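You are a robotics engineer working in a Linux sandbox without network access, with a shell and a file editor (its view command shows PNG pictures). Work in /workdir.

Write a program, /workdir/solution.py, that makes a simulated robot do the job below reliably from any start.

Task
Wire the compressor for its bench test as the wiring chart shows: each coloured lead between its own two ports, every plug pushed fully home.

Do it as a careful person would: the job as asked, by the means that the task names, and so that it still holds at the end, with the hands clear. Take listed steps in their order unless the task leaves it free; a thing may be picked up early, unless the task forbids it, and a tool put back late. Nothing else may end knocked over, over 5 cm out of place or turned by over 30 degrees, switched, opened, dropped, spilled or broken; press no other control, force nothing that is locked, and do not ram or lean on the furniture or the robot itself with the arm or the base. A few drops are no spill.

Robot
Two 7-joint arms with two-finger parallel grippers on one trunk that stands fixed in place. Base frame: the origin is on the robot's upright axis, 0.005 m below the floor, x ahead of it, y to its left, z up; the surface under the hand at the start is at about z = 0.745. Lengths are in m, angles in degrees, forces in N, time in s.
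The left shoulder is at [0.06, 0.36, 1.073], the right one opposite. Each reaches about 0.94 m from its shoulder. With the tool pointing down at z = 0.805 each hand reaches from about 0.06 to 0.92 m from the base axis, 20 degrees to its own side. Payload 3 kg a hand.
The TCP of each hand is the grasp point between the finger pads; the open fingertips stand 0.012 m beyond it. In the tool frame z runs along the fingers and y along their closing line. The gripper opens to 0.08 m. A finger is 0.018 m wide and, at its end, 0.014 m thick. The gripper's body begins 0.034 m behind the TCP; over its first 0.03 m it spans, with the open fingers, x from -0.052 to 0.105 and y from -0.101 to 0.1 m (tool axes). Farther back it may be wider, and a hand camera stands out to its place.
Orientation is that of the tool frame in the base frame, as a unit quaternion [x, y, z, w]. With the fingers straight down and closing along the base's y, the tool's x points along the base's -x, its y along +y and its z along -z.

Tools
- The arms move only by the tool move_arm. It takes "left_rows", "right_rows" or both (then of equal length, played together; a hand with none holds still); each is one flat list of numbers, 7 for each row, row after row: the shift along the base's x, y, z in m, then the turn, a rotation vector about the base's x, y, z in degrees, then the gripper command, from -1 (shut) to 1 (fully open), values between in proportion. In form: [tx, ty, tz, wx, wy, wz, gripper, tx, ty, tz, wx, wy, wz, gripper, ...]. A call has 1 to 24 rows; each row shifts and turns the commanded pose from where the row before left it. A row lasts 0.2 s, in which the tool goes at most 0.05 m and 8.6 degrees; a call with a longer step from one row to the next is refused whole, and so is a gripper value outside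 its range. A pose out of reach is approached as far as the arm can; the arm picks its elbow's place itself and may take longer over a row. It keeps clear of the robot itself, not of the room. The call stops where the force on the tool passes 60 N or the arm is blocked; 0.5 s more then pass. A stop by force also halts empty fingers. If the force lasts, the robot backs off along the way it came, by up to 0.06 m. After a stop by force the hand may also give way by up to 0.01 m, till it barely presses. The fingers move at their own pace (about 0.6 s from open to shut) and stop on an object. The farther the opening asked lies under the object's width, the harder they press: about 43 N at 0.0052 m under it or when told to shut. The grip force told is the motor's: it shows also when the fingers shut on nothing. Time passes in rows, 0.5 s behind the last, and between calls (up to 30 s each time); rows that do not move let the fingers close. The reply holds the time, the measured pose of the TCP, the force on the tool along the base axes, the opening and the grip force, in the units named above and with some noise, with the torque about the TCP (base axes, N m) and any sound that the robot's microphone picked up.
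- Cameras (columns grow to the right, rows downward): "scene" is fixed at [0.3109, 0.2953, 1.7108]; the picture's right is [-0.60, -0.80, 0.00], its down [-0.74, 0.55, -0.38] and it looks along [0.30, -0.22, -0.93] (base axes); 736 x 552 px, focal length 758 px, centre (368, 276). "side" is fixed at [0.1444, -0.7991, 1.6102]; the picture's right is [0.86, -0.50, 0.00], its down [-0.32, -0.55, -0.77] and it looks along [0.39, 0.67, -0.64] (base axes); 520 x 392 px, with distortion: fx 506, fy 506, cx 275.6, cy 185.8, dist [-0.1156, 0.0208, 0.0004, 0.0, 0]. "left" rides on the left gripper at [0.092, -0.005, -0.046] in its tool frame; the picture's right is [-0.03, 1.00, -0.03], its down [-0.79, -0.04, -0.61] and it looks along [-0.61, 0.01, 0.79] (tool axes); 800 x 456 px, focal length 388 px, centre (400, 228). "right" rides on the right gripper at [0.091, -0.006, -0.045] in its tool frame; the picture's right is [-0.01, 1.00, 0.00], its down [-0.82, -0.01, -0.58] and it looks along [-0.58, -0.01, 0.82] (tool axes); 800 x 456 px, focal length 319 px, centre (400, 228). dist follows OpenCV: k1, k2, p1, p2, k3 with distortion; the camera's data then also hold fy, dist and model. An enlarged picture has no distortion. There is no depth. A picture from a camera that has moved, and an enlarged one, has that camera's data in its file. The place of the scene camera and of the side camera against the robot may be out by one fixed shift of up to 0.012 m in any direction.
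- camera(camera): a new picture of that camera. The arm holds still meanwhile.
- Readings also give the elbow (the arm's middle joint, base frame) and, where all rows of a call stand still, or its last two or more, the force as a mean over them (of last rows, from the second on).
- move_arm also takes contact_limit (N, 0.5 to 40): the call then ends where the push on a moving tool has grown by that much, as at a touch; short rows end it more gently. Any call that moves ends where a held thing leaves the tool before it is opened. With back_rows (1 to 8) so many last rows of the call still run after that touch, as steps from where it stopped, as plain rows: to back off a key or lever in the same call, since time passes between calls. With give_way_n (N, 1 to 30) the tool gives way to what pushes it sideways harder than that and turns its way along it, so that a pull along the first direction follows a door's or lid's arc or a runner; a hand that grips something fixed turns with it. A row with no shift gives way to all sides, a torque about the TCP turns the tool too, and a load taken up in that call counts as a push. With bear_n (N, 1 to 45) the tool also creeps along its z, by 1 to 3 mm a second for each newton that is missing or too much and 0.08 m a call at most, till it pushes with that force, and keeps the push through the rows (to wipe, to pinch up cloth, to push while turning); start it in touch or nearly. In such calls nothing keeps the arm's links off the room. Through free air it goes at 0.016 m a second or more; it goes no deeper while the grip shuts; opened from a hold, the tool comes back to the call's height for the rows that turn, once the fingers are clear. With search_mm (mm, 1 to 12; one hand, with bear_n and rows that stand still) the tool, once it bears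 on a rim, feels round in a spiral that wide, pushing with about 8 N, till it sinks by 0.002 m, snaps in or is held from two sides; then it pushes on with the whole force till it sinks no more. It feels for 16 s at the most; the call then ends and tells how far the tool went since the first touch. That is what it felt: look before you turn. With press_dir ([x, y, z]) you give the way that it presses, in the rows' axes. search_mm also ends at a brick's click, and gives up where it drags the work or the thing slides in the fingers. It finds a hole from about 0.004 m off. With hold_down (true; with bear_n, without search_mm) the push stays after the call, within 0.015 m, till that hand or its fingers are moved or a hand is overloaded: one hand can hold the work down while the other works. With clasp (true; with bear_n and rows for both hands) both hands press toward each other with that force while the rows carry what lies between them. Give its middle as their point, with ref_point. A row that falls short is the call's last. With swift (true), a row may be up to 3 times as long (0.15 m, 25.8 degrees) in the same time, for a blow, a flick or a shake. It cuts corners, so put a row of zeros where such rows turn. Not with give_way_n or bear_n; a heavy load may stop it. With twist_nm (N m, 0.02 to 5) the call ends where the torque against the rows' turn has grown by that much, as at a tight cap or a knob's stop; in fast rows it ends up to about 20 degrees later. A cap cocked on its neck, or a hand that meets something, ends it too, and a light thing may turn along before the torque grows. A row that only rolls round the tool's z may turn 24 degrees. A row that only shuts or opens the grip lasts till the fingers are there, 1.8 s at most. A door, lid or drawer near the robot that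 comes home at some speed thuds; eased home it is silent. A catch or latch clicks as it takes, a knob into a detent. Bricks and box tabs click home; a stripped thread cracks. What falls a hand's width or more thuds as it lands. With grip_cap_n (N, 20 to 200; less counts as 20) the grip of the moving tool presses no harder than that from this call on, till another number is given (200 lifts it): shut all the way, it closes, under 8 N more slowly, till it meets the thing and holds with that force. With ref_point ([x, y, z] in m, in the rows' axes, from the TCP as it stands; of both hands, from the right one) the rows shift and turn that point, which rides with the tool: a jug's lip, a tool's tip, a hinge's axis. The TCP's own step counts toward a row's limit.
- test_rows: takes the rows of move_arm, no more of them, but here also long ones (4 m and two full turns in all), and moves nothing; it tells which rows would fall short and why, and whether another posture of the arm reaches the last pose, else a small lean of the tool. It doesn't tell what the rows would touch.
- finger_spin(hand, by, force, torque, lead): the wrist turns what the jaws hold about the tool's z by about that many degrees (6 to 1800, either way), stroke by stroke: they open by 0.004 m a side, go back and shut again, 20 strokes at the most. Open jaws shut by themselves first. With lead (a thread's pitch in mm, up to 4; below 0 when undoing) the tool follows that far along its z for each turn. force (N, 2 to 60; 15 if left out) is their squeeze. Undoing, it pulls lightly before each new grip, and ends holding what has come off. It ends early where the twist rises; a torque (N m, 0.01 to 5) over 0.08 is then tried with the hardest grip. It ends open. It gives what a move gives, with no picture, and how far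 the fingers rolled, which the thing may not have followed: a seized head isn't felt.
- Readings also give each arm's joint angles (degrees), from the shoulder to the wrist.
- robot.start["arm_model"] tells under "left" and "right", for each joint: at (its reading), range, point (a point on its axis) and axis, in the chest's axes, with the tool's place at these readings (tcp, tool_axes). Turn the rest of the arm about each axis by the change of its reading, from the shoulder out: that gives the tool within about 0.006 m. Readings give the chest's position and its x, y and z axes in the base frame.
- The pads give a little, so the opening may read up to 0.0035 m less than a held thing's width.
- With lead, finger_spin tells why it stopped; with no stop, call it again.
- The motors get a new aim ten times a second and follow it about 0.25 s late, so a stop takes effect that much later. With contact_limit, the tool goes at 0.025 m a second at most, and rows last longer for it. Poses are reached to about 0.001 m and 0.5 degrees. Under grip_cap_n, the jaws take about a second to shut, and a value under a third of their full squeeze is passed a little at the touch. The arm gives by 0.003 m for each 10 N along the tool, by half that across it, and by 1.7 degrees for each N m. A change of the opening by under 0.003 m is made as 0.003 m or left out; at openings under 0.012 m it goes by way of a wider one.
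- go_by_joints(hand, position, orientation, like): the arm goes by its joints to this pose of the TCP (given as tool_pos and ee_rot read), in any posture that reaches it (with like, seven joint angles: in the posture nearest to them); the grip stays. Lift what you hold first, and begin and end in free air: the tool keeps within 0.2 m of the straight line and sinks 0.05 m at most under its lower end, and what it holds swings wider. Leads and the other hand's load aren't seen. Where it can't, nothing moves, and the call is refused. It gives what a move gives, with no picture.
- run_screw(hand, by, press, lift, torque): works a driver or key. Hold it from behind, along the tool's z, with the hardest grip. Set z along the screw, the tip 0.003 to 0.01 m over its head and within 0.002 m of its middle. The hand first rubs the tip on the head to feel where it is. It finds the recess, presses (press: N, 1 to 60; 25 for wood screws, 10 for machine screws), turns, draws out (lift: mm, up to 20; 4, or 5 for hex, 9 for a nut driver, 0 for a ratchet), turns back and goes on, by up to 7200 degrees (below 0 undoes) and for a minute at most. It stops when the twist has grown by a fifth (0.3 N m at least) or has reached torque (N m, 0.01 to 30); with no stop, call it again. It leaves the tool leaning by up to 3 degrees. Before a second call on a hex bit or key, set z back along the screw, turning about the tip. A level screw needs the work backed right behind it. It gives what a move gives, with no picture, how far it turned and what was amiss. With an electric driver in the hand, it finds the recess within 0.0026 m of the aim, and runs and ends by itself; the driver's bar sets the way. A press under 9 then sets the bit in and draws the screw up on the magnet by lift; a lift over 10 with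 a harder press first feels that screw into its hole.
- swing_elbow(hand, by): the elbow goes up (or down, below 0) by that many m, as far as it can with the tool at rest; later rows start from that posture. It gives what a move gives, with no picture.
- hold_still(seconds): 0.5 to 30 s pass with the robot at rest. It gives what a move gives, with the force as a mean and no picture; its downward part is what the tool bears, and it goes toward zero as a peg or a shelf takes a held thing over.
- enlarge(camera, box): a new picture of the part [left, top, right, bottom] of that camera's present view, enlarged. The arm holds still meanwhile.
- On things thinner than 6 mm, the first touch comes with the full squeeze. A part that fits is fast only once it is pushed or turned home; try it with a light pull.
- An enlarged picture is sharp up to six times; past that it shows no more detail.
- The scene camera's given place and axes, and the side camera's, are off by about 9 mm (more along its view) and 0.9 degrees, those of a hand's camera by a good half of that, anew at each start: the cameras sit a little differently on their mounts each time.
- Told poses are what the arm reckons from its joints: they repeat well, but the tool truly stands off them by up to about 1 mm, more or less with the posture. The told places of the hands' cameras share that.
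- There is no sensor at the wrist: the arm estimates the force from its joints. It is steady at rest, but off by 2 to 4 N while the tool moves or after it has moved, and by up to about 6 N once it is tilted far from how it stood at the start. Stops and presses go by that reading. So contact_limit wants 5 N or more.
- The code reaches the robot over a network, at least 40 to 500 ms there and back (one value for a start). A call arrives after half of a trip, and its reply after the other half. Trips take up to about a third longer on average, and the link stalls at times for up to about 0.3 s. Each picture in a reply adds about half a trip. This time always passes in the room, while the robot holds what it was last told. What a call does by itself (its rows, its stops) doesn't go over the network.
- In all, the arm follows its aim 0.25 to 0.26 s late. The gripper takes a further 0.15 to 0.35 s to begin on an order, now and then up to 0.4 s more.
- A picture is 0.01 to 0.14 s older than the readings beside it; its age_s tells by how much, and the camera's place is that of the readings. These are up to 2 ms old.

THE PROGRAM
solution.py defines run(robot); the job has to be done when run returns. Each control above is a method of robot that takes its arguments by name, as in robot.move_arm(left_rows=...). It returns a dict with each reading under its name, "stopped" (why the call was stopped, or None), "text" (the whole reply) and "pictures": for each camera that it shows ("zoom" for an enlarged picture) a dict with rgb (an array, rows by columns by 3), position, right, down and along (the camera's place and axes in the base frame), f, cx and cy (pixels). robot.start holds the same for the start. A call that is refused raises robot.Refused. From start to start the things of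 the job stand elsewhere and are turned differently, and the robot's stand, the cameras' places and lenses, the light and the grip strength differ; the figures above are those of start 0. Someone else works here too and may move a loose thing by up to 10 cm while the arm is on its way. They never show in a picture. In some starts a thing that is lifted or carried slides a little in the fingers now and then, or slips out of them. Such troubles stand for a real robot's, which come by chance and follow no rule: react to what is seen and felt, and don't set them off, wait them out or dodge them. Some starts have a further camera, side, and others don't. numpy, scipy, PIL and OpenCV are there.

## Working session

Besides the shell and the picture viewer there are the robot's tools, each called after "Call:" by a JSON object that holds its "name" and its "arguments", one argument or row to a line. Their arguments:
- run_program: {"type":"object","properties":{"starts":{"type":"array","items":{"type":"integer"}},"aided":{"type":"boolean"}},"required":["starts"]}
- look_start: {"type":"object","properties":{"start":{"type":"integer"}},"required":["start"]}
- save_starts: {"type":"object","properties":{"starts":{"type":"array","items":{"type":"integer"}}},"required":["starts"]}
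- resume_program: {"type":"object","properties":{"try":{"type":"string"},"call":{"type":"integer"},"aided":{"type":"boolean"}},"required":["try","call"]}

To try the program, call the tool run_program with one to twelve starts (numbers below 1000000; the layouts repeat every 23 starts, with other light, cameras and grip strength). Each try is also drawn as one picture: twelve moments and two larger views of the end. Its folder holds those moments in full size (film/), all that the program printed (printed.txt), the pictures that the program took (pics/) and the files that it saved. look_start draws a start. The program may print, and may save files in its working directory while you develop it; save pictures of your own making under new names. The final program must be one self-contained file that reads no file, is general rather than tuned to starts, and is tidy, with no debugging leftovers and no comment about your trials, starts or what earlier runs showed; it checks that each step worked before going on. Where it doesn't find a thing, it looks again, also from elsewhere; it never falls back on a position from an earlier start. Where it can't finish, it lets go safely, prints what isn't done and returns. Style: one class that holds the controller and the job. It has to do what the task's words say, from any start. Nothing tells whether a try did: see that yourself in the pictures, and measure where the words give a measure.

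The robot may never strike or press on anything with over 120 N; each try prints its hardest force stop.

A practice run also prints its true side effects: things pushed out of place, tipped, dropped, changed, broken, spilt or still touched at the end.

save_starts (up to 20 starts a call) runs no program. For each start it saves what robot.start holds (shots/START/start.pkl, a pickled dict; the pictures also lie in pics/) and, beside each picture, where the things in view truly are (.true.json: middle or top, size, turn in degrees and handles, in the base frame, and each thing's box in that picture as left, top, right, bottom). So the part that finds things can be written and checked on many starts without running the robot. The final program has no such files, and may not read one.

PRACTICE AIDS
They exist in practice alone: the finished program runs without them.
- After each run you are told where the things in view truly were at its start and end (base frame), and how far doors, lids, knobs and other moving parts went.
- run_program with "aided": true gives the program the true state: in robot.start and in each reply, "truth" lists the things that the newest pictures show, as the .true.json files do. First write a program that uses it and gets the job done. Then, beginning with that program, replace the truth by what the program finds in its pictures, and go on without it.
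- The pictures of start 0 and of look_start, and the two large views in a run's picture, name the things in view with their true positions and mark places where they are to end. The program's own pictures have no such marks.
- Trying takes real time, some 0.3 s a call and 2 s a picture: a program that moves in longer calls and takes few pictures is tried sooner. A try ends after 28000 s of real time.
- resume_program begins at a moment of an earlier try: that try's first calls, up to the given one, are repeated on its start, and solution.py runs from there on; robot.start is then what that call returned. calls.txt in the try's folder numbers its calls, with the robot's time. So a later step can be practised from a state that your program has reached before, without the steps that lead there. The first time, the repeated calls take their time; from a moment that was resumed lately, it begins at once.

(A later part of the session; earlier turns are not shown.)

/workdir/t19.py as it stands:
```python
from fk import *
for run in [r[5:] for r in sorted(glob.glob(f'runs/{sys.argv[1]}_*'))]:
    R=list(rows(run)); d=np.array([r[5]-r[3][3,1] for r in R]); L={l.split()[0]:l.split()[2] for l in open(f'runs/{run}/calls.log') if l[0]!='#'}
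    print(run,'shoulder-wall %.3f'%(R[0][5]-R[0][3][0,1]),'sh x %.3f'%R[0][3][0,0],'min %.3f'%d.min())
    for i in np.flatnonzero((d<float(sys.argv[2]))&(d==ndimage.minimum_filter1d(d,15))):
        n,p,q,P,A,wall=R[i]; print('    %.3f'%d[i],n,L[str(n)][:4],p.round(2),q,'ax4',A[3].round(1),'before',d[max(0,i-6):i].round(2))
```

View /workdir/v/b.png

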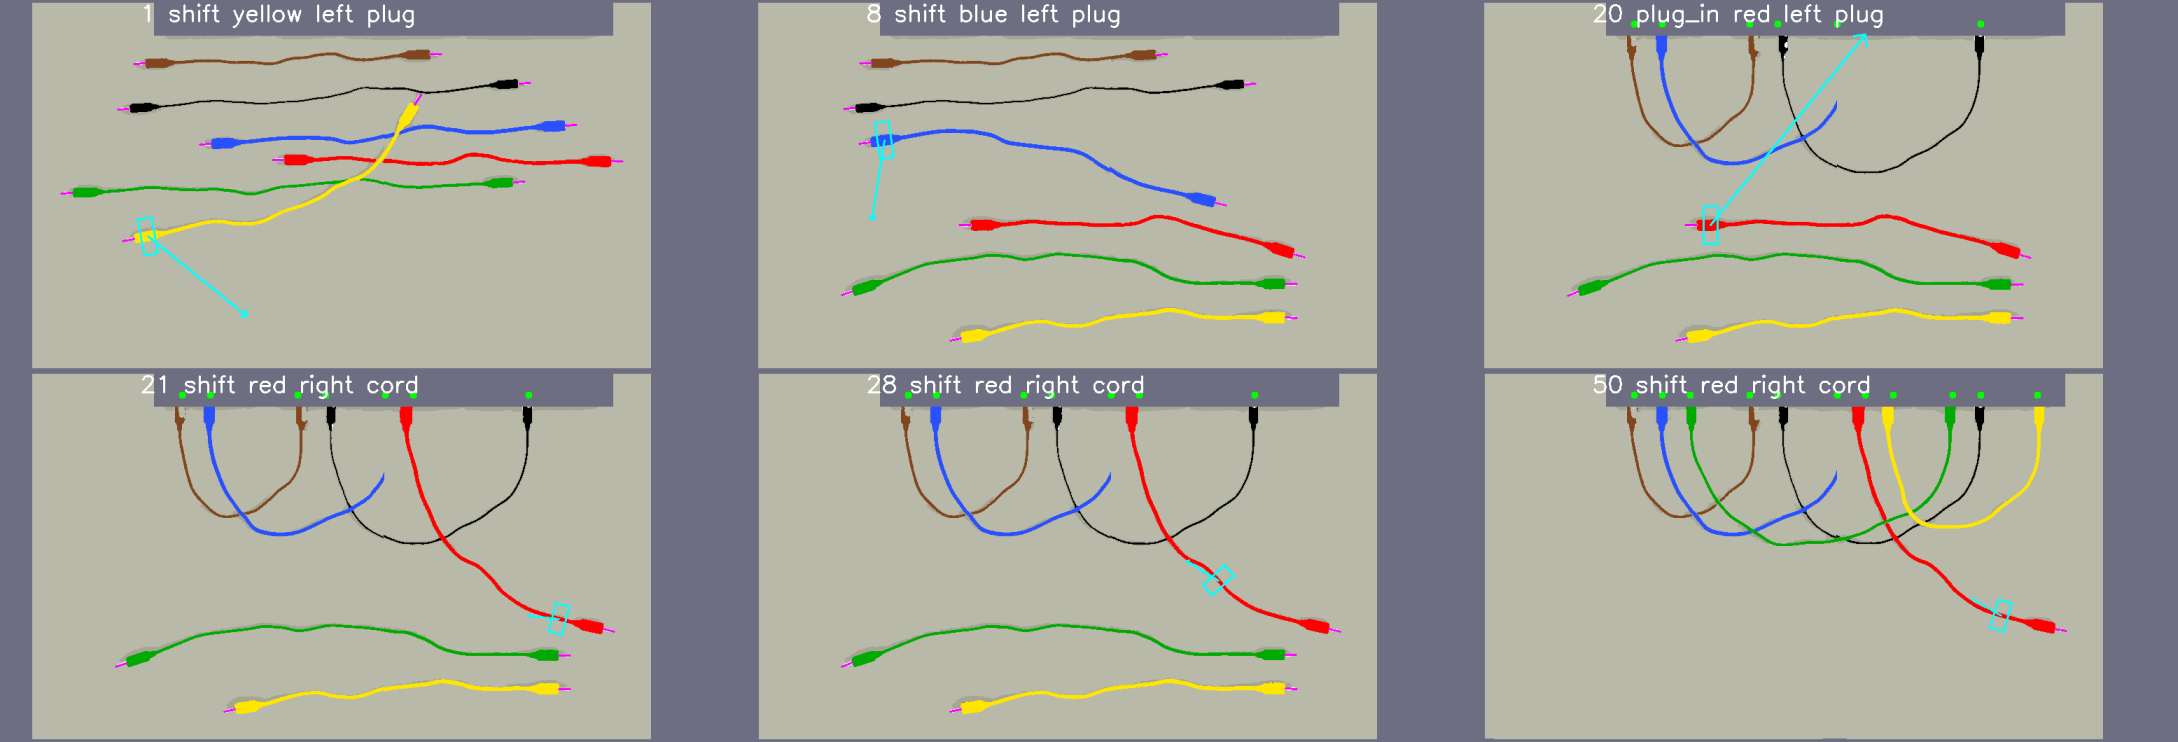

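View /workdir/v/a.png

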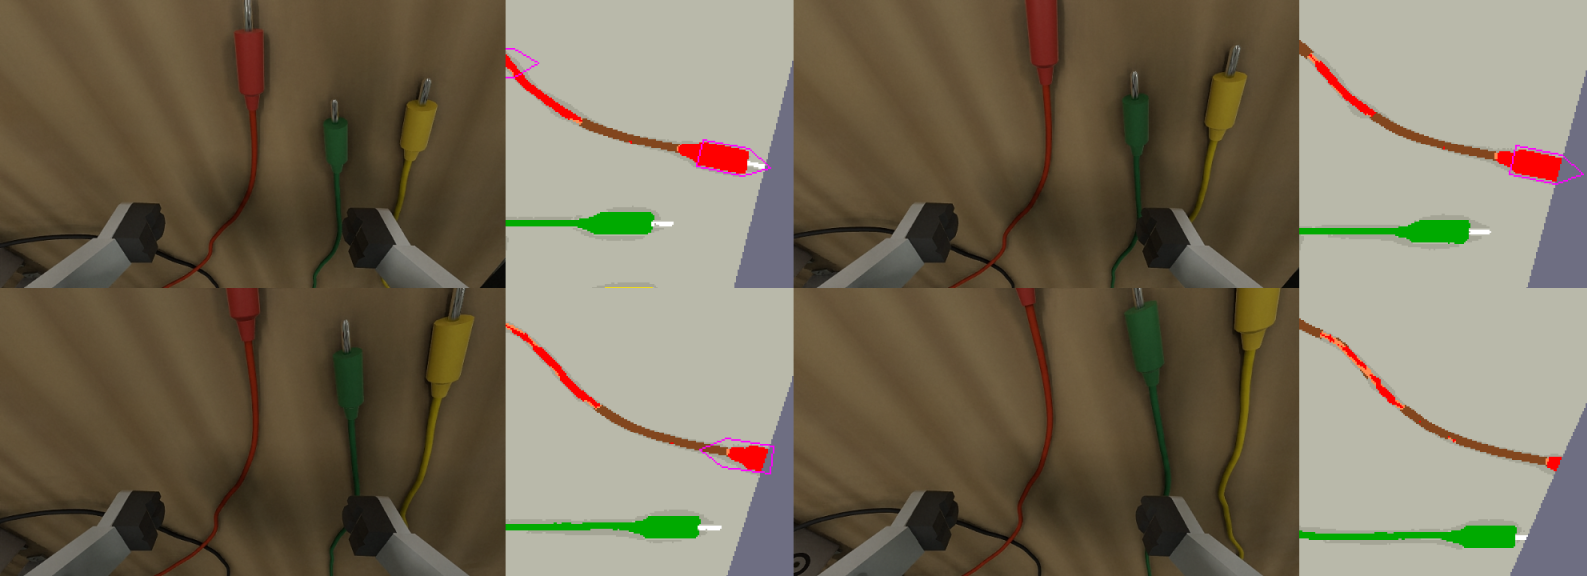

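```bash
cd /workdir && for r in 62 60; do grep '##' runs/013_start$r/calls.log | grep -v 'seat\|near' | awk '/plug_in/{p=1} /shift/{p=0} /table|END/{print} p' | cut -c4-130 | sed 's/behind.*->/->/; s/cpu.*//; s/roll 0//' | head -70; done
```

```text
table [-0.0012 -0.0007]
STEP 14 plug_in blue left plug at [-0.381  0.072] hd 117 turn 0 lean 20  -> 1 [ 0.    -0.039] 
refit [ 2.8 -2.1] 0.0 miss [ 0.7 -0.2  0.8] w 0.0122
touch [-13.2  -0.6  -0.5] [-2.7998  0.2028  0.3   ]
searched [-11.6  -1.5   0.2] [-10.6864  13.8105  -5.4   ]
TROUBLE the blue plug did not find its port
STEP 15 plug_in blue left plug at [-0.385  0.072] hd 118 turn 0 lean 20  -> 1 [ 0.    -0.039] 
refit [ 3.1 -2.9] -1.0 miss [ 0.9  0.5 -0.6] w 0.0122
touch [-12.9  -0.2  -0.5] [-5.7977  2.3057  1.1   ]
searched [-12.4  -1.4  -0.1] [-4.5982  1.8045  1.3   ]
TROUBLE the blue plug did not find its port
STEP 18 plug_in blue left plug at [-0.137  0.079] hd 92 turn 0 lean 20  -> 1 [ 0.    -0.039] 
refit [ 0.7 -2.8] 0.0 miss [0.7 0.7 0. ] w 0.0122
touch [-12.7  -0.3  -0.1] [-4.7982  1.8047  2.4   ]
searched [-7.9  0.5  1.9] [-3.3991  0.9033  0.3   ]
pushed 1 left 0 True [0.5 0.3 0.5] [-2.0017 -1.698  -9.2   ]
STEP 19 plug_in blue left plug at [-0.076 -0.285] hd -15 turn 0 lean 20  -> 5 [ 0.001 -0.29 ] 
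refit [-1.1 -0.8] -3.0 miss [-0.1 -0.5 -0.8] w 0.0122
touch [-11.5  -0.7  -0.6] [-5.298   2.0052  2.1   ]
searched [-11.1  -1.3  -0.7] [-6.4978  2.2064  0.8   ]
TROUBLE the blue plug did not find its port
STEP 20 plug_in blue left plug at [-0.077 -0.287] hd -15 turn 0 lean 20  -> 5 [ 0.001 -0.29 ] 
refit [-1.2 -0.8] -2.0 miss [-0.3 -0.1 -0.9] w 0.0122
touch [-12.4  -1.   -1. ] [-4.0992  0.804   1.5   ]
searched [-11.5  -1.6  -1.1] [-5.4981  1.9054  0.5   ]
TROUBLE the blue plug did not find its port
STEP 22 plug_in blue left plug at [-0.123 -0.341] hd 1 turn 0 lean 20  -> 5 [ 0.001 -0.29 ] 
refit [-2.6 -1.3] -1.0 miss [ 0.8  0.1 -0.2] w 0.0122
touch [-12.8  -0.8  -0.9] [-4.1988  1.2041  0.1   ]
searched [-6.9  0.8  0.9] [-1.2991  0.9013 -0.5   ]
pushed 5 left 0 False [-5.7  0.9  0.6] [-4.0082 -8.2961 -9.9   ]
STEP 23 plug_in brown left plug at [-0.174 -0.293] hd -90 turn 180 lean -8  -> 3 [ 0.    -0.164] 
refit [-0.  -3.3] 1.0 miss [-1.1 -0.2 -0.6] w 0.0122
touch [-8.1 -0.2 -0.5] [-3.7983  1.7037  1.6   ]
pushed 3 left 180 True [ 3.8 -0.3 -0.5] [-1.2014 -1.3988 -4.5   ]
STEP 24 plug_in brown left plug at [-0.187  0.084] hd 79 turn 0 lean 20  -> 0 [0. 0.] 
refit [ 0.5 -1.1] -1.0 miss [0.1 1.  0.5] w 0.0122
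touch [-10.7  -0.3  -0.8] [-4.0984  1.604   2.5   ]
searched [-9.7 -0.8 -0.1] [-3.5981  1.9035  0.4   ]
pushed 0 left 0 True [ 2.1 -0.4 -0.4] [-4.3     0.0042 -2.2   ]
STEP 25 plug_in black left plug at [-0.235 -0.027] hd 85 turn 0 lean 20  -> 4 [ 0.    -0.203] 
refit [ 0.3 -0.6] 0.0 miss [ 0.6  0.4 -0.6] w 0.0122
touch [-11.   -0.2  -0.5] [-1.1981  1.9012  1.4   ]
searched [-10.5  -0.6   0.6] [-0.9979  2.101   1.    ]
TROUBLE the black plug did not find its port
STEP 26 plug_in black left plug at [-0.235 -0.026] hd 85 turn 0 lean 20  -> 4 [ 0.    -0.203] 
refit [ 0.6 -0.4] -1.0 miss [-0.3 -0.5 -0.5] w 0.0122
touch [-11.8  -0.6  -0. ] [-2.4993  0.7025  0.7   ]
searched [-10.7  -1.1   0.1] [-2.1979  2.1022 -1.2   ]
TROUBLE the black plug did not find its port
STEP 28 plug_in black left plug at [-0.223 -0.059] hd 99 turn 0 lean 20  -> 4 [ 0.    -0.203] 
refit [0.1 0.1] 0.0 miss [0.5 0.1 0. ] w 0.0122
touch [-11.5   0.   -0.3] [-2.4996  0.4025  0.7   ]
searched [-9.9 -2.3  1.6] [-10.686   14.2105  -2.9   ]
pushed 4 left 0 True [ 0.7 -0.7  0.6] [  9.0932  -6.909  -13.9   ]
STEP 29 plug_in black right plug at [-0.236 -0.572] hd -84 turn -180 lean -8  -> 9 [-0.    -0.494] 
refit [ 0.7 -3.2] 1.0 miss [0.5 0.4 0. ] w 0.0122
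touch [-7.8  0.2 -0.4] [-3.2999  0.1033 -3.5   ]
pushed 9 right -180 True [ 4.5 -0.2 -0. ] [ -0.7969   3.1008 -10.8   ]
STEP 30 plug_in red left plug at [-0.271 -0.123] hd 90 turn 0 lean 20  -> 6 [ 0.001 -0.329] 
refit [1.  0.6] 0.0 miss [-0.1  0.1 -0.6] w 0.0122
touch [-11.7  -0.2  -0.9] [-6.4991  0.9064  1.8   ]
searched [-5.9  1.2 -0. ] [-2.699   1.0027  1.9   ]
pushed 6 left 0 True [ 0.3  0.7 -0.2] [ -5.9107 -10.8942  -8.7   ]
STEP 31 plug_in red right plug at [-0.287 -0.576] hd -91 turn -180 lean -8  -> 10 [-0.    -0.533] 
refit [-0.  -2.6] 1.0 miss [0.  0.  0.1] w 0.0122
touch [-7.7 -0.1 -0. ] [-1.9001 -0.0981 -2.1   ]
pushed 10 right -180 True [ 4.1  0.2 -0.3] [  4.0032   3.2961 -10.1   ]
STEP 32 plug_in green left plug at [-0.325  0.046] hd 92 turn 0 lean 20  -> 2 [ 0.    -0.078] 
refit [ 1.  -0.8] 0.0 miss [ 0.6  0.1 -0.4] w 0.0122
table [-0.0021 -0.0021]
STEP 20 plug_in black left plug at [-0.147 -0.042] hd 100 turn 0 lean 20  -> 4 [-0.    -0.208] 
refit [-0.6 -1.2] 0.0 miss [ 0.2 -0.   0.3] w 0.0129
touch [-12.4   0.2   0.2] [ 0.4145 -0.6915 -0.4   ]
searched [-7.2 -0.3  0.9] [ 0.429  -1.3914 -0.8   ]
pushed 4 left 0 True [-1.1 -0.   1.2] [-2.4454 -2.6514 -8.4   ]
STEP 22 plug_in black right plug at [-0.147 -0.554] hd -94 turn 0 lean 20  -> 9 [-0.    -0.496] 
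refit [0.4 0.4] 0.0 miss [0.6 0.4 0.1] w 0.0129
touch [-12.5   0.1   0.7] [ 0.8873  0.6186 -3.2   ]
searched [-10.8   0.1   3. ] [-4.9943  9.2982 -8.5   ]
TROUBLE the black plug did not find its port
STEP 23 plug_in black right plug at [-0.147 -0.556] hd -94 turn 0 lean 20  -> 9 [-0.    -0.496] 
refit [0.7 0.4] 1.0 miss [-0.2 -1.  -0. ] w 0.0129
touch [-10.1   0.5   0.1] [-0.5978 -0.1124 -2.8   ]
pushed 9 right 0 True [ 1.6 -0.1  0.4] [-2.4473  2.2496 -6.9   ]
STEP 25 plug_in brown left plug at [-0.146 -0.329] hd -87 turn 180 lean -8  -> 3 [-0.    -0.166] 
refit [ 0.5 -4.1] 0.0 miss [-0.9 -0.4 -0.1] w 0.0133
touch [-6.7  0.1  0.1] [-1.6142  0.6666 -0.7   ]
pushed 3 left 180 True [5.5 0.4 0.1] [-0.3147 -4.1074 -5.5   ]
STEP 28 plug_in brown left plug at [-0.195 -0.002] hd 65 turn 0 lean 20  -> 0 [0. 0.] 
refit [-0.8 -0.6] -1.0 miss [0.  0.6 0.3] w 0.0129
touch [-12.9  -0.1   0.1] [-3.6159  0.725  -2.6   ]
searched [-10.8  -1.6   1.4] [-11.362    2.8645   6.3   ]
pushed 0 left 0 False [-4.7 -1.2  1.3] [ -3.391   -0.4706 -12.1   ]
STEP 29 plug_in blue left plug at [-0.246  0.071] hd 71 turn 0 lean 20  -> 1 [-0.    -0.042] 
refit [-0.6 -2.7] -1.0 miss [ 0.6 -1.4 -0.2] w 0.0129
touch [-13.8   0.1  -0. ] [-0.375  -1.2081 -1.3   ]
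searched [-8.4 -1.2  1.8] [-0.5708 -1.4122 -2.3   ]
pushed 1 left 0 False [-6.1 -1.2  1.1] [ -3.4992  -0.0727 -11.6   ]
STEP 30 plug_in blue left plug at [-0.244 -0.384] hd -82 turn 180 lean -8  -> 5 [-0.001 -0.29 ] 
refit [ 1.6 -4.1] 0.0 miss [-0.6  0.8 -0. ] w 0.0129
touch [-6.8  0.6 -0.3] [-0.8165  0.7832 -2.    ]
pushed 5 left 180 True [ 5.4  0.4 -0.2] [ 0.7267 -6.0862 -7.9   ]
STEP 31 plug_in yellow left plug at [-0.249 -0.125] hd 90 turn 0 lean 20  -> 7 [-0.001 -0.374] 
refit [-0.   1.2] -2.0 miss [ 0.6 -0.3 -0.3] w 0.0129
touch [-11.2  -0.1  -0.3] [ 0.8227 -1.0831 -2.7   ]
searched [-5.3  1.1  0.8] [-2.5057  0.248  -1.7   ]
pushed 7 left 0 True [-0.   1.1  0.5] [-2.1457 -7.4462 -9.6   ]
STEP 32 plug_in yellow right plug at [-0.285 -0.584] hd -77 turn -180 lean -8  -> 11 [-0.   -0.58] 
refit [ 3.2 -5. ] 2.0 miss [-0.3  0.2 -0.2] w 0.0133
touch [-6.1  0.7  0.2] [-0.0958 -0.202  -1.7   ]
pushed 11 right -180 True [5.5 0.3 0.4] [ 1.5664  1.6329 -4.7   ]
STEP 33 plug_in red left plug at [-0.285 -0.111] hd 85 turn 0 lean 20  -> 6 [-0.001 -0.332] 
refit [0.3 0.9] -2.0 miss [ 0.1  0.9 -0.3] w 0.0129
touch [-9.9 -0.5 -0.6] [ 0.127  -1.2976 -1.4   ]
pushed 6 left 0 True [ 1.6 -0.5 -0.2] [-2.1621 -1.8453 -7.7   ]
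STEP 34 plug_in red right plug at [-0.344 -0.565] hd -111 turn 0 lean 20  -> 10 [-0.    -0.538] 
refit [2.2 1.4] 1.0 miss [-0.4  0.3  0.1] w 0.0129
touch [-12.    0.4  -0.4] [-3.3097  0.4313 -2.4   ]
searched [-10.6   0.7   1.6] [-4.5907 -0.4955 -2.2   ]
TROUBLE the red plug did not find its port
STEP 35 plug_in red right plug at [-0.344 -0.565] hd -112 turn 0 lean 20  -> 10 [-0.    -0.538] 
refit [2.  0.8] 0.0 miss [0.6 0.6 0.9] w 0.0129
touch [-12.9   0.4  -0.2] [-1.5059  0.2688 -3.1   ]
searched [-10.9   0.5   1.8] [-4.7906 -0.4997 -1.6   ]
TROUBLE the red plug did not find its port
STEP 37 plug_in red right plug at [-0.317 -0.552] hd -113 turn 0 lean 20  -> 10 [-0.    -0.538] 
refit [1.7 1. ] 0.0 miss [0.5 0.2 0.5] w 0.0129
touch [-12.3   0.6  -0.2] [-4.3199  0.9104 -0.4   ]
searched [-10.8   0.4   1.4] [-2.5057  0.248  -3.    ]
TROUBLE the red plug did not find its port
STEP 38 plug_in red right plug at [-0.317 -0.553] hd -111 turn 0 lean 20  -> 10 [-0.    -0.538] 
refit [1.7 0.5] 1.0 miss [-0.1  0.1 -0.4] w 0.0129
touch [-11.5   0.2  -0.2] [-3.5951 -0.2748 -2.4   ]
searched [-4.8 -0.8  1.3] [-1.206  0.275 -2.4  ]
pushed 10 right 0 True [ 0.9 -0.4  0.7] [ -3.5907   4.3263 -10.5   ]
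STEP 39 plug_in green left plug at [-0.378  0.053] hd 104 turn 0 lean 20  -> 2 [ 0.    -0.084] 
refit [ 1.2 -2.4] -1.0 miss [ 0.5 -0.2 -0.1] w 0.0129
touch [-12.9  -0.3  -0.4] [-3.3972 -0.1706 -2.3   ]
searched [-6.8 -1.3  1.6] [-0.979  -1.0206 -2.9   ]
```

```bash
cd /workdir && for r in runs/013_*; do echo $r $(grep '## table' $r/calls.log) $(grep '## END' $r/calls.log | cut -c7-) thud $(grep -c thud $r/calls.log) pop $(grep -c pop $r/calls.log) ref $(grep -c REFUSED $r/calls.log); done; python3 t19.py 013 .14 | tail -20; cat ins.py
```

```text
runs/013_start49 ## table [-0.0008 -0.0002] home 12 steps 26 fails 0 origin [0.7842 0.3903 0.7413] -2.0 port z 0.0295 thud 0 pop 0 ref 0
runs/013_start57 ## table [-0.0006 -0.0011] home 12 steps 24 fails 0 origin [0.7826 0.3643 0.7404] 1.0 port z 0.0298 thud 0 pop 0 ref 0
runs/013_start58 ## table [-0.0011 -0.0008] home 11 steps 61 fails 31 origin [0.7853 0.3373 0.7357] 2.7 port z 0.0299 thud 0 pop 0 ref 0
runs/013_start60 ## table [-0.0021 -0.0021] home 12 steps 40 fails 4 origin [0.7561 0.3857 0.7408] -1.2 port z 0.0311 thud 0 pop 0 ref 1
runs/013_start61 ## table [-0.0037 -0.0034] home 12 steps 27 fails 0 origin [0.7356 0.407 0.7481] 6.9 port z 0.0325 thud 0 pop 0 ref 0
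runs/013_start62 ## table [-0.0012 -0.0007] home 12 steps 36 fails 7 origin [0.7511 0.3237 0.7335] 0.1 port z 0.03 thud 0 pop 0 ref 0
runs/013_start63 ## table [0.0003 0.0001] home 12 steps 24 fails 0 origin [0.7886 0.337 0.7434] 1.8 port z 0.0288 thud 0 pop 0 ref 0
runs/013_start64 ## table [-0.0012 -0.001 ] home 12 steps 25 fails 1 origin [0.7953 0.2926 0.7295] -3.7 port z 0.0301 thud 0 pop 0 ref 0
runs/013_start65 ## table [-0.0024 -0.0022] home 12 steps 31 fails 0 origin [0.7065 0.4887 0.7474] 5.0 port z 0.0313 thud 0 pop 0 ref 0
runs/013_start66 ## table [0.0004 0.0002] home 12 steps 31 fails 1 origin [0.7552 0.397 0.7459] 6.2 port z 0.0287 thud 0 pop 0 ref 0
runs/013_start67 ## table [-0.0012 -0.0009] home 12 steps 25 fails 0 origin [0.7434 0.3983 0.7458] 5.8 port z 0.03 thud 0 pop 0 ref 0
runs/013_start68 ## table [0.0004 0.0004] home 12 steps 26 fails 0 origin [0.7674 0.4002 0.7418] 4.7 port z 0.0286 thud 0 pop 0 ref 0
013_start49 shoulder-wall 0.274 sh x -0.723 min 0.174
013_start57 shoulder-wall 0.209 sh x -0.723 min 0.145
013_start58 shoulder-wall 0.161 sh x -0.724 min 0.142
013_start60 shoulder-wall 0.253 sh x -0.695 min 0.163
013_start61 shoulder-wall 0.178 sh x -0.676 min 0.151
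013_start62 shoulder-wall 0.178 sh x -0.691 min 0.144
013_start63 shoulder-wall 0.173 sh x -0.728 min 0.133
    0.133 372 move [-0.15  0.05  0.14] [-21, 19, 14, 134, -34, 3, -153] ax4 [-0.1  1.  -0.1] before [0.14 0.14 0.14 0.14 0.14 0.15]
013_start64 shoulder-wall 0.197 sh x -0.738 min 0.155
013_start65 shoulder-wall 0.287 sh x -0.655 min 0.197
013_start66 shoulder-wall 0.179 sh x -0.695 min 0.146
013_start67 shoulder-wall 0.186 sh x -0.684 min 0.147
013_start68 shoulder-wall 0.199 sh x -0.708 min 0.158
import sys,re
for r in sys.argv[1:]:
    print('==',r); cur={}; out=[]; seats={}
    for l in open(f'runs/{r}/calls.log'):
        if not l.startswith('##'): continue
        w=l.split(); v=[[round(float(x),1) for x in g.split()] for g in re.findall(r'\[([^\]]*)\]',l)] if w[1] in('near','touch','searched','pushed','seat','refit') else None
        if w[1]=='refit': cur={'refit':v}
        elif w[1] in('near','touch','searched'): cur[w[1]]=v
        elif w[1]=='pushed': print('%2s %s%4s %s'%(w[2],w[3][0],w[4],w[5][0]),'near',cur['near'][0][1:],'touch',cur['touch'][0],'S' if 'searched' in cur else ' ','end',v[0],[round(f) for f in v[1]])
        elif w[1]=='seat': seats.setdefault(w[2],[]).append('%.1f/%.0f/%s'%(v[0][0],v[0][1],w[-1][1:]))
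    print(' | '.join(k+': '+' '.join(seats[k]) for k in sorted(seats,key=int)))
```

```bash
cd /workdir && cat > t27.py <<'E'
import re,glob,sys,numpy as np
rows=[]
for f in sorted(glob.glob('runs/%s*/calls.log'%sys.argv[1])):
    cur=None
    for l in open(f):
        if not l.startswith('##'): continue
        w=l.split(); v=[[float(x) for x in g.split()] for g in re.findall(r'\[([^\]]*)\]',l)] if w[1] in('near','touch','searched','pushed','refit') else None
        if w[1]=='STEP':
            cur=None
            if w[3]=='plug_in':
                m=re.search(r'turn (\S+) lean (\S+)',l); cur=dict(run=f[5:-10],step=w[2],hand=w[5],turn=abs(int(m[1])),lean=int(m[2])); rows.append(cur)
        elif cur is not None and v: 
            cur[w[1]]=v
            if w[1]=='pushed': cur['snap']=w[5]=='True'
rows=[r for r in rows if 'touch' in r]
import collections
for key in sorted({(r['turn'],r['lean']) for r in rows}):
    R=[r for r in rows if (r['turn'],r['lean'])==key]
    e=[r['pushed'][0][0] for r in R if r.get('snap')]
    print(key,len(R),'end x',np.percentile(e,[0,10,50,90,100]).round(1), 'end z',np.percentile([r['pushed'][0][2] for r in R if r.get('snap')],[10,50,90]).round(1))
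    for lo in np.arange(-17,-2,1):
        S=[r for r in R if lo<=r['touch'][0][0]<lo+1]
        if S: print('  touch',lo,'n',len(S),'searched',sum('searched' in r for r in S),'snap',sum(r.get('snap',0) for r in S),'nosnap',sum(r.get('snap')==False for r in S),'gaveup',sum('snap' not in r for r in S),'travel',np.round(np.median([r['pushed'][0][0]-r['touch'][0][0] for r in S if r.get('snap')] or [0]),1),'dz',np.round(np.median([r['pushed'][0][2]-r['touch'][0][2] for r in S if r.get('snap')] or [0]),1),'|dy|',np.round(np.median([abs(r['pushed'][0][1]-r['touch'][0][1]) for r in S if r.get('snap')] or [0]),1))
E
python3 t27.py '01[123]'; grep -B1 -A12 'STEP 25 plug_in' runs/013_start62/calls.log | head -0; grep -A40 'STEP 25 plug_in' runs/013_start62/calls.log | grep -A5 '## near' | cut -c1-420; grep REFUSED runs/013_start60/calls.log
```

```text
(0, 20) 239 end x [-3.4 -1.7 -0.1  1.3  5.6] end z [-1.  -0.1  0.6]
  touch -17 n 2 searched 2 snap 2 nosnap 0 gaveup 0 travel 16.0 dz -0.8 |dy| 0.3
  touch -16 n 6 searched 6 snap 6 nosnap 0 gaveup 0 travel 16.0 dz -0.8 |dy| 0.6
  touch -15 n 6 searched 6 snap 5 nosnap 0 gaveup 1 travel 14.2 dz 0.2 |dy| 0.2
  touch -14 n 6 searched 6 snap 4 nosnap 1 gaveup 1 travel 13.4 dz 0.5 |dy| 0.4
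  touch -13 n 19 searched 19 snap 9 nosnap 4 gaveup 6 travel 12.2 dz 0.6 |dy| 0.6
  touch -12 n 19 searched 19 snap 16 nosnap 0 gaveup 3 travel 11.8 dz 0.7 |dy| 0.5
  touch -11 n 22 searched 9 snap 21 nosnap 0 gaveup 1 travel 10.4 dz 0.2 |dy| 0.2
  touch -10 n 19 searched 5 snap 19 nosnap 0 gaveup 0 travel 9.5 dz 0.3 |dy| 0.2
  touch -9 n 14 searched 0 snap 13 nosnap 0 gaveup 1 travel 9.1 dz 0.1 |dy| 0.2
  touch -8 n 6 searched 0 snap 6 nosnap 0 gaveup 0 travel 8.1 dz 0.1 |dy| 0.2
  touch -7 n 13 searched 0 snap 12 nosnap 1 gaveup 0 travel 5.0 dz 0.1 |dy| 0.2
  touch -6 n 31 searched 0 snap 31 nosnap 0 gaveup 0 travel 4.8 dz 0.0 |dy| 0.2
  touch -5 n 21 searched 0 snap 21 nosnap 0 gaveup 0 travel 4.7 dz 0.1 |dy| 0.1
  touch -4 n 28 searched 0 snap 28 nosnap 0 gaveup 0 travel 3.6 dz 0.1 |dy| 0.1
  touch -3 n 12 searched 0 snap 12 nosnap 0 gaveup 0 travel 2.6 dz 0.0 |dy| 0.1
(0, 30) 9 end x [-0.5 -0.2  0.5  1.3  1.7] end z [-0.8 -0.3  0.3]
  touch -15 n 1 searched 1 snap 1 nosnap 0 gaveup 0 travel 16.0 dz -0.6 |dy| 0.5
  touch -12 n 2 searched 2 snap 2 nosnap 0 gaveup 0 travel 12.0 dz 0.4 |dy| 0.4
  touch -11 n 1 searched 0 snap 1 nosnap 0 gaveup 0 travel 11.2 dz 0.3 |dy| 0.1
  touch -10 n 1 searched 0 snap 1 nosnap 0 gaveup 0 travel 10.1 dz 0.0 |dy| 0.1
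  touch -9 n 1 searched 0 snap 1 nosnap 0 gaveup 0 travel 9.5 dz -0.1 |dy| 0.1
  touch -6 n 2 searched 0 snap 2 nosnap 0 gaveup 0 travel 5.4 dz 0.2 |dy| 0.2
  touch -5 n 1 searched 0 snap 1 nosnap 0 gaveup 0 travel 4.1 dz 0.4 |dy| 0.1
(180, -8) 41 end x [-2.6  1.4  4.5  7.2  8.5] end z [-1.1 -0.1  0.5]
  touch -13 n 1 searched 1 snap 1 nosnap 0 gaveup 0 travel 9.8 dz 1.2 |dy| 0.1
  touch -9 n 1 searched 0 snap 1 nosnap 0 gaveup 0 travel 11.9 dz 0.0 |dy| 0.1
  touch -8 n 5 searched 0 snap 5 nosnap 0 gaveup 0 travel 11.8 dz 0.4 |dy| 0.3
  touch -7 n 5 searched 0 snap 5 nosnap 0 gaveup 0 travel 11.6 dz 0.2 |dy| 0.3
  touch -6 n 3 searched 0 snap 3 nosnap 0 gaveup 0 travel 10.1 dz -0.1 |dy| 0.3
  touch -5 n 4 searched 0 snap 4 nosnap 0 gaveup 0 travel 10.1 dz 0.0 |dy| 0.2
  touch -4 n 4 searched 0 snap 4 nosnap 0 gaveup 0 travel 9.6 dz 0.2 |dy| 0.2
  touch -3 n 5 searched 0 snap 5 nosnap 0 gaveup 0 travel 5.5 dz 0.0 |dy| 0.1
## near [ 0.3  0.6 -0.4] [-0.7983  1.7008  1.7   ]
777 1575.4 move_arm {'contact_limit': 8}  l n10 p[0.7213, 0.1201, 0.7708] F[-1.2, 1.9, 1.4] w0.0122 q[10, 48, 8, 99, -41, 17, -127] el0.30 {'stopped': "stopped in row 7 (left hand): the force on the tool changed by as much as was asked; the commanded pose now lies on the row's line, as far along as the tool got", 'stopped in row 7 (left hand)': "the force on the tool changed by as much as was asked; the commanded pos
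## touch [-11.   -0.2  -0.5] [-1.1981  1.9012  1.4   ]
778 1583.6 move_arm {'bear_n': 12, 'search_mm': 6}  l n4 p[0.7218, 0.1197, 0.7719] F[-1.0, 2.1, 1.0] w0.0122 q[9, 48, 9, 98, -40, 19, -128] el0.30 {'stopped': 'stopped in row 4 (left hand): it sank and bears again, or is held from two sides; the commanded pose is now the measured one', 'the left tool went since the first touch': [0.0009, -0.0003, 0.001], 'stopped in row 4 (left hand)': 'it sank and bears again, or is
## searched [-10.5  -0.6   0.6] [-0.9979  2.101   1.    ]
## TROUBLE the black plug did not find its port
## REFUSED go_by_joints it found no way there; nothing moved
```

```bash
cd /workdir && grep -h "search_mm" runs/01[123]*/calls.log | sed "s/.*{'stopped': .stopped in row . ([a-z]* hand): //; s/; the commanded.*tool went since the first touch':/ /; s/\], 'stopped.*/]/" | awk -F'[' '{print $1}' | sort | uniq -c; cat >> t27.py <<'E'
print()
for r in rows:
    if 'searched' in r and (r['touch'][0][0]<-13.5 or not r.get('snap')) or not r.get('snap'):
        print(r['run'],r['step'],r['hand'][0],r['turn'],r['lean'],'t',r['touch'][0],'s',r.get('searched',[0])[0],'p',r.get('pushed',[0])[0],r.get('snap'))
E
python3 t27.py '01[123]' | sed -n '/^$/,$p'
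```

```text
      1 1205 2477.2 move_arm {'bear_n': 12, 'search_mm': 6}  r n4 p
      1 331 610.9 move_arm {'bear_n': 12, 'search_mm': 6}  l n4 p
      1 375 799.4 move_arm {'bear_n': 12, 'search_mm': 6}  l n4 p
      1 411 743.1 move_arm {'bear_n': 12, 'search_mm': 6}  l n4 p
      1 426 788.0 move_arm {'bear_n': 12, 'search_mm': 6}  r n4 p
      1 479 986.2 move_arm {'bear_n': 12, 'search_mm': 6}  l n4 p
      1 494 924.4 move_arm {'bear_n': 12, 'search_mm': 6}  l n4 p
      1 524 997.9 move_arm {'bear_n': 12, 'search_mm': 6}  l n4 p
      1 556 971.5 move_arm {'bear_n': 12, 'search_mm': 6}  r n4 p
      1 566 1021.4 move_arm {'bear_n': 12, 'search_mm': 6}  r n4 p
      1 684 1194.3 move_arm {'bear_n': 12, 'search_mm': 6}  l n4 p
      1 717 1266.4 move_arm {'bear_n': 12, 'search_mm': 6}  l n4 p
      1 745 1340.1 move_arm {'bear_n': 12, 'search_mm': 6}  l n4 p
      1 765 1312.4 move_arm {'bear_n': 12, 'search_mm': 6}  l n4 p
      1 771 1382.9 move_arm {'bear_n': 12, 'search_mm': 6}  r n4 p
      1 872 1804.8 move_arm {'bear_n': 12, 'search_mm': 6}  l n4 p
     61 it sank and bears again, or is held from two sides  

011_start24 29 r 0 20 t [-15.2, 0.5, 0.0] s [-9.3, -0.6, -4.6] p [5.6, -0.9, -2.5] True
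011_start25 27 l 0 20 t [-14.4, -0.0, 0.4] s [-5.4, -0.1, -1.2] p [-0.2, 0.2, -1.1] True
011_start25 33 l 0 20 t [-15.7, -0.3, -0.1] s [-5.6, 0.2, -1.4] p [-0.8, 0.4, -0.9] True
011_start36 32 l 0 20 t [-15.5, 0.2, 0.5] s [-6.4, -0.6, -1.7] p [5.6, -0.3, -2.3] True
011_start36 34 l 0 20 t [-16.6, -0.2, -0.4] s [-6.9, -0.5, -1.7] p [-1.1, -0.4, -1.3] True
012_start50 23 r 0 20 t [-14.2, 0.3, 0.4] s [-12.9, 3.6, 5.6] p 0 None
012_start50 34 r 0 20 t [-14.1, -0.3, -0.6] s [-6.1, -0.8, 0.8] p [-0.8, -0.7, 0.5] True
012_start54 34 l 0 20 t [-17.2, 0.9, -0.1] s [-4.3, -1.0, -1.0] p [-0.4, -0.8, -0.8] True
012_start55 22 l 0 20 t [-12.6, 0.0, 0.1] s [-6.6, 0.1, 1.2] p [-4.2, 0.8, 1.3] False
012_start56 14 r 0 20 t [-9.0, 0.4, -1.6] s 0 p 0 None
013_start49 21 l 0 20 t [-14.3, 0.1, 0.1] s [-4.7, -0.1, -0.9] p [0.9, -0.0, -0.2] True
013_start49 26 r 0 20 t [-15.6, -0.2, 0.4] s [-8.3, 0.1, -1.5] p [-0.1, -0.4, -0.3] True
013_start58 17 r 0 20 t [-15.0, 0.0, 0.7] s [-7.0, -0.2, 1.2] p [-0.8, -0.2, 1.4] True
013_start58 29 l 0 20 t [-16.4, -0.1, -0.5] s [-9.4, -0.8, -2.2] p [0.1, -0.5, -1.2] True
013_start60 22 r 0 20 t [-12.5, 0.1, 0.7] s [-10.8, 0.1, 3.0] p 0 None
013_start60 28 l 0 20 t [-12.9, -0.1, 0.1] s [-10.8, -1.6, 1.4] p [-4.7, -1.2, 1.3] False
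013_start60 29 l 0 20 t [-13.8, 0.1, -0.0] s [-8.4, -1.2, 1.8] p [-6.1, -1.2, 1.1] False
013_start60 34 r 0 20 t [-12.0, 0.4, -0.4] s [-10.6, 0.7, 1.6] p 0 None
013_start60 35 r 0 20 t [-12.9, 0.4, -0.2] s [-10.9, 0.5, 1.8] p 0 None
013_start60 37 r 0 20 t [-12.3, 0.6, -0.2] s [-10.8, 0.4, 1.4] p 0 None
013_start61 16 l 0 20 t [-15.6, 0.6, -1.2] s [-7.0, 1.0, -1.3] p [-2.6, 0.8, -1.3] True
013_start61 20 l 0 20 t [-14.1, -0.4, -0.2] s [-8.5, -0.4, -0.3] p [-3.4, 0.0, -0.0] True
013_start62 14 l 0 20 t [-13.2, -0.6, -0.5] s [-11.6, -1.5, 0.2] p 0 None
013_start62 15 l 0 20 t [-12.9, -0.2, -0.5] s [-12.4, -1.4, -0.1] p 0 None
013_start62 19 l 0 20 t [-11.5, -0.7, -0.6] s [-11.1, -1.3, -0.7] p 0 None
013_start62 20 l 0 20 t [-12.4, -1.0, -1.0] s [-11.5, -1.6, -1.1] p 0 None
013_start62 22 l 0 20 t [-12.8, -0.8, -0.9] s [-6.9, 0.8, 0.9] p [-5.7, 0.9, 0.6] False
013_start62 25 l 0 20 t [-11.0, -0.2, -0.5] s [-10.5, -0.6, 0.6] p 0 None
013_start62 26 l 0 20 t [-11.8, -0.6, -0.0] s [-10.7, -1.1, 0.1] p 0 None
013_start62 35 r 0 20 t [-12.8, 0.2, -0.5] s [-11.3, -0.4, 1.3] p 0 None
013_start63 13 l 0 20 t [-7.0, -0.0, 0.8] s 0 p [-5.0, 0.0, 0.2] False
013_start66 29 r 0 20 t [-13.6, 0.2, 0.1] s [-2.2, 0.1, -1.2] p [1.8, 0.0, -0.8] True
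013_start67 18 l 0 20 t [-15.6, -0.7, -0.2] s [-5.8, 0.4, -0.5] p [0.9, 0.8, 0.0] True
013_start67 19 r 0 30 t [-14.3, 0.8, 0.3] s [-4.6, 0.5, -0.7] p [1.7, 0.3, -0.3] True
013_start67 20 l 0 20 t [-13.0, -0.1, -0.6] s [-7.5, -1.2, 0.7] p [-4.8, -1.1, 0.6] False
```

```bash
cd /workdir && grep -h -A2 "search_mm" runs/01[123]*/calls.log | grep -v '^--' | awk '/search_mm/{s=$0; getline a; getline b; ok=(s ~ /it sank/); if(!ok || b ~ /TROUBLE/){ sub(/.*el[-0-9.]+/,"",s); print ok, substr(s,1,170), "|", substr(a,13,24), "|", (b ~ /TROUBLE/)}}' | sed 's/stopped in row 4//; s/the commanded pose is now the measured one//; s/tool went since the first touch//'; grep -A40 'STEP 29 plug_in' runs/013_start60/calls.log | grep -A16 '## searched' | cut -c1-110
```

```text
0  {'the left ': [0.0044, -0.0003, 0.0004]} | [-4.2 -1.7  0.2] [-10.00 | 0
0  {'the left ': [0.0025, 0.0003, 0.0008]} | [-6.1  0.2  0.2] [-12.63 | 0
0  {'the left ': [0.0049, -0.0005, 0.0005]} | [-6.4 -1.  -0.4] [-8.433 | 0
0  {'the right ': [0.0029, 0.0002, 0.0007]} | [-5.7 -0.4 -0.1] [-8.436 | 0
0  {'the right ': [0.0009, 0.0033, 0.0055], 'stops so far': 1} | [-12.9   3.6   5.6] [-8. | 1
0  {'the left ': [0.004, 0.0002, 0.0006]} | [-6.9 -0.   0.8] [-4.741 | 0
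0  {'the left ': [0.0019, 0.0003, 0.0004]} | [-7.1  0.2  0.6] [-5.230 | 0
0  {'the right ': [0.0014, -0.0007, 0.0018], 'stops so far': '1, the hardest at 75 N'} | [-6.  -0.1  1.6] [-5.135 | 0
0  {'the left ': [0.0049, 0.0005, 0.0003]} | [-6.8 -0.4 -0.6] [-7.802 | 0
0  {'the right ': [0.0017, -0.0002, 0.0026]} | [-10.8   0.1   3. ] [-4. | 1
0  {'the left ': [0.0016, -0.0016, 0.0013]} | [-10.8  -1.6   1.4] [-11 | 0
1  {'stopped': ' (right hand): it sank and bears again, or is held from two sides; ', 'the right tool went since t | [-10.6   0.7   1.6] [-4. | 1
1  {'stopped': ' (right hand): it sank and bears again, or is held from two sides; ', 'the right tool went since t | [-10.9   0.5   1.8] [-4. | 1
1  {'stopped': ' (right hand): it sank and bears again, or is held from two sides; ', 'the right tool went since t | [-10.8   0.4   1.4] [-2. | 1
0  {'the left ': [0.0021, -0.0001, 0.0001]} | [-7.3 -0.4 -0.1] [-12.93 | 0
0  {'the left ': [0.0018, -0.001, 0.0003]} | [-11.6  -1.5   0.2] [-10 | 1
1  {'stopped': ' (left hand): it sank and bears again, or is held from two sides; ', 'the left tool went since the | [-12.4  -1.4  -0.1] [-4. | 1
1  {'stopped': ' (left hand): it sank and bears again, or is held from two sides; ', 'the left tool went since the | [-11.1  -1.3  -0.7] [-6. | 1
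1  {'stopped': ' (left hand): it sank and bears again, or is held from two sides; ', 'the left tool went since the | [-11.5  -1.6  -1.1] [-5. | 1
1  {'stopped': ' (left hand): it sank and bears again, or is held from two sides; ', 'the left tool went since the | [-10.5  -0.6   0.6] [-0. | 1
1  {'stopped': ' (left hand): it sank and bears again, or is held from two sides; ', 'the left tool went since the | [-10.7  -1.1   0.1] [-2. | 1
0  {'the left ': [0.0015, -0.0021, 0.0017]} | [-9.9 -2.3  1.6] [-10.68 | 0
1  {'stopped': ' (right hand): it sank and bears again, or is held from two sides; ', 'the right tool went since t | [-11.3  -0.4   1.3] [-1. | 1
0  {'the right ': [0.0011, -0.0003, -0.0007]} | [-10.4  -0.3  -0.7] [-6. | 0
0  {'the left ': [0.0039, 0.0006, -0.0006]} | [-6.6 -0.  -1.1] [-10.79 | 0
## searched [-8.4 -1.2  1.8] [-0.5708 -1.4122 -2.3   ]
808 1439.6 move_arm {'contact_limit': 40}  l n2 p[0.7278, 0.3433, 0.782] F[-6.6, -0.4, -0.8] w0.0129 q[-21, 45
809 1440.6 move_arm {'contact_limit': 40}  l n2 p[0.7279, 0.3434, 0.782] F[-13.8, -0.9, -1.4] w0.0129 q[-21, 4
810 1441.6 move_arm {'contact_limit': 40}  l n2 p[0.7283, 0.3434, 0.7819] F[-19.4, -1.6, 3.0] w0.0129 q[-21, 4
811 1442.6 move_arm {'contact_limit': 40}  l n2 p[0.7286, 0.3436, 0.7815] F[-23.8, -0.6, 0.8] w0.0129 q[-21, 4
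812 1443.6 move_arm {'contact_limit': 40}  l n2 p[0.7288, 0.3436, 0.7815] F[-30.7, 0.4, 2.1] w0.0129 q[-21, 45
813 1444.6 move_arm {'contact_limit': 40}  l n2 p[0.7289, 0.3436, 0.7814] F[-34.2, -1.0, 4.3] w0.0129 q[-21, 4
814 1445.6 move_arm {'contact_limit': 40}  l n2 p[0.7291, 0.3436, 0.7814] F[-37.1, -0.3, 1.0] w0.0129 q[-21, 4
815 1446.6 move_arm {'contact_limit': 40}  l n2 p[0.7292, 0.3434, 0.7816] F[-40.3, 0.1, 0.6] w0.0129 q[-21, 45
816 1447.6 move_arm {'contact_limit': 40}  l n2 p[0.7292, 0.3434, 0.7816] F[-42.2, 0.2, 1.5] w0.0129 q[-21, 45
817 1448.6 move_arm {'contact_limit': 40}  l n2 p[0.7293, 0.3433, 0.7816] F[-45.5, 0.8, 2.7] w0.0129 q[-21, 45
818 1449.6 move_arm {'contact_limit': 40}  l n2 p[0.7294, 0.3433, 0.7815] F[-45.2, 0.8, 0.1] w0.0129 q[-21, 45
819 1450.6 move_arm {'contact_limit': 40}  l n2 p[0.7295, 0.3433, 0.7815] F[-48.7, -0.3, 0.6] w0.0129 q[-21, 4
820 1451.6 move_arm {'contact_limit': 40}  l n2 p[0.7298, 0.3434, 0.7815] F[-50.3, 0.6, 2.0] w0.0129 q[-22, 45
821 1452.6 move_arm {'contact_limit': 40}  l n2 p[0.7299, 0.3433, 0.7815] F[-53.0, 0.8, 0.2] w0.0129 q[-22, 45
822 1454.0 move_arm {'contact_limit': 40}  l n2 p[0.7301, 0.3433, 0.7813] F[-3.5, 0.0, -11.6] w0.0129 q[-22, 4
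## pushed 1 left 0 False [-6.1 -1.2  1.1] [ -3.4992  -0.0727 -11.6   ]
```

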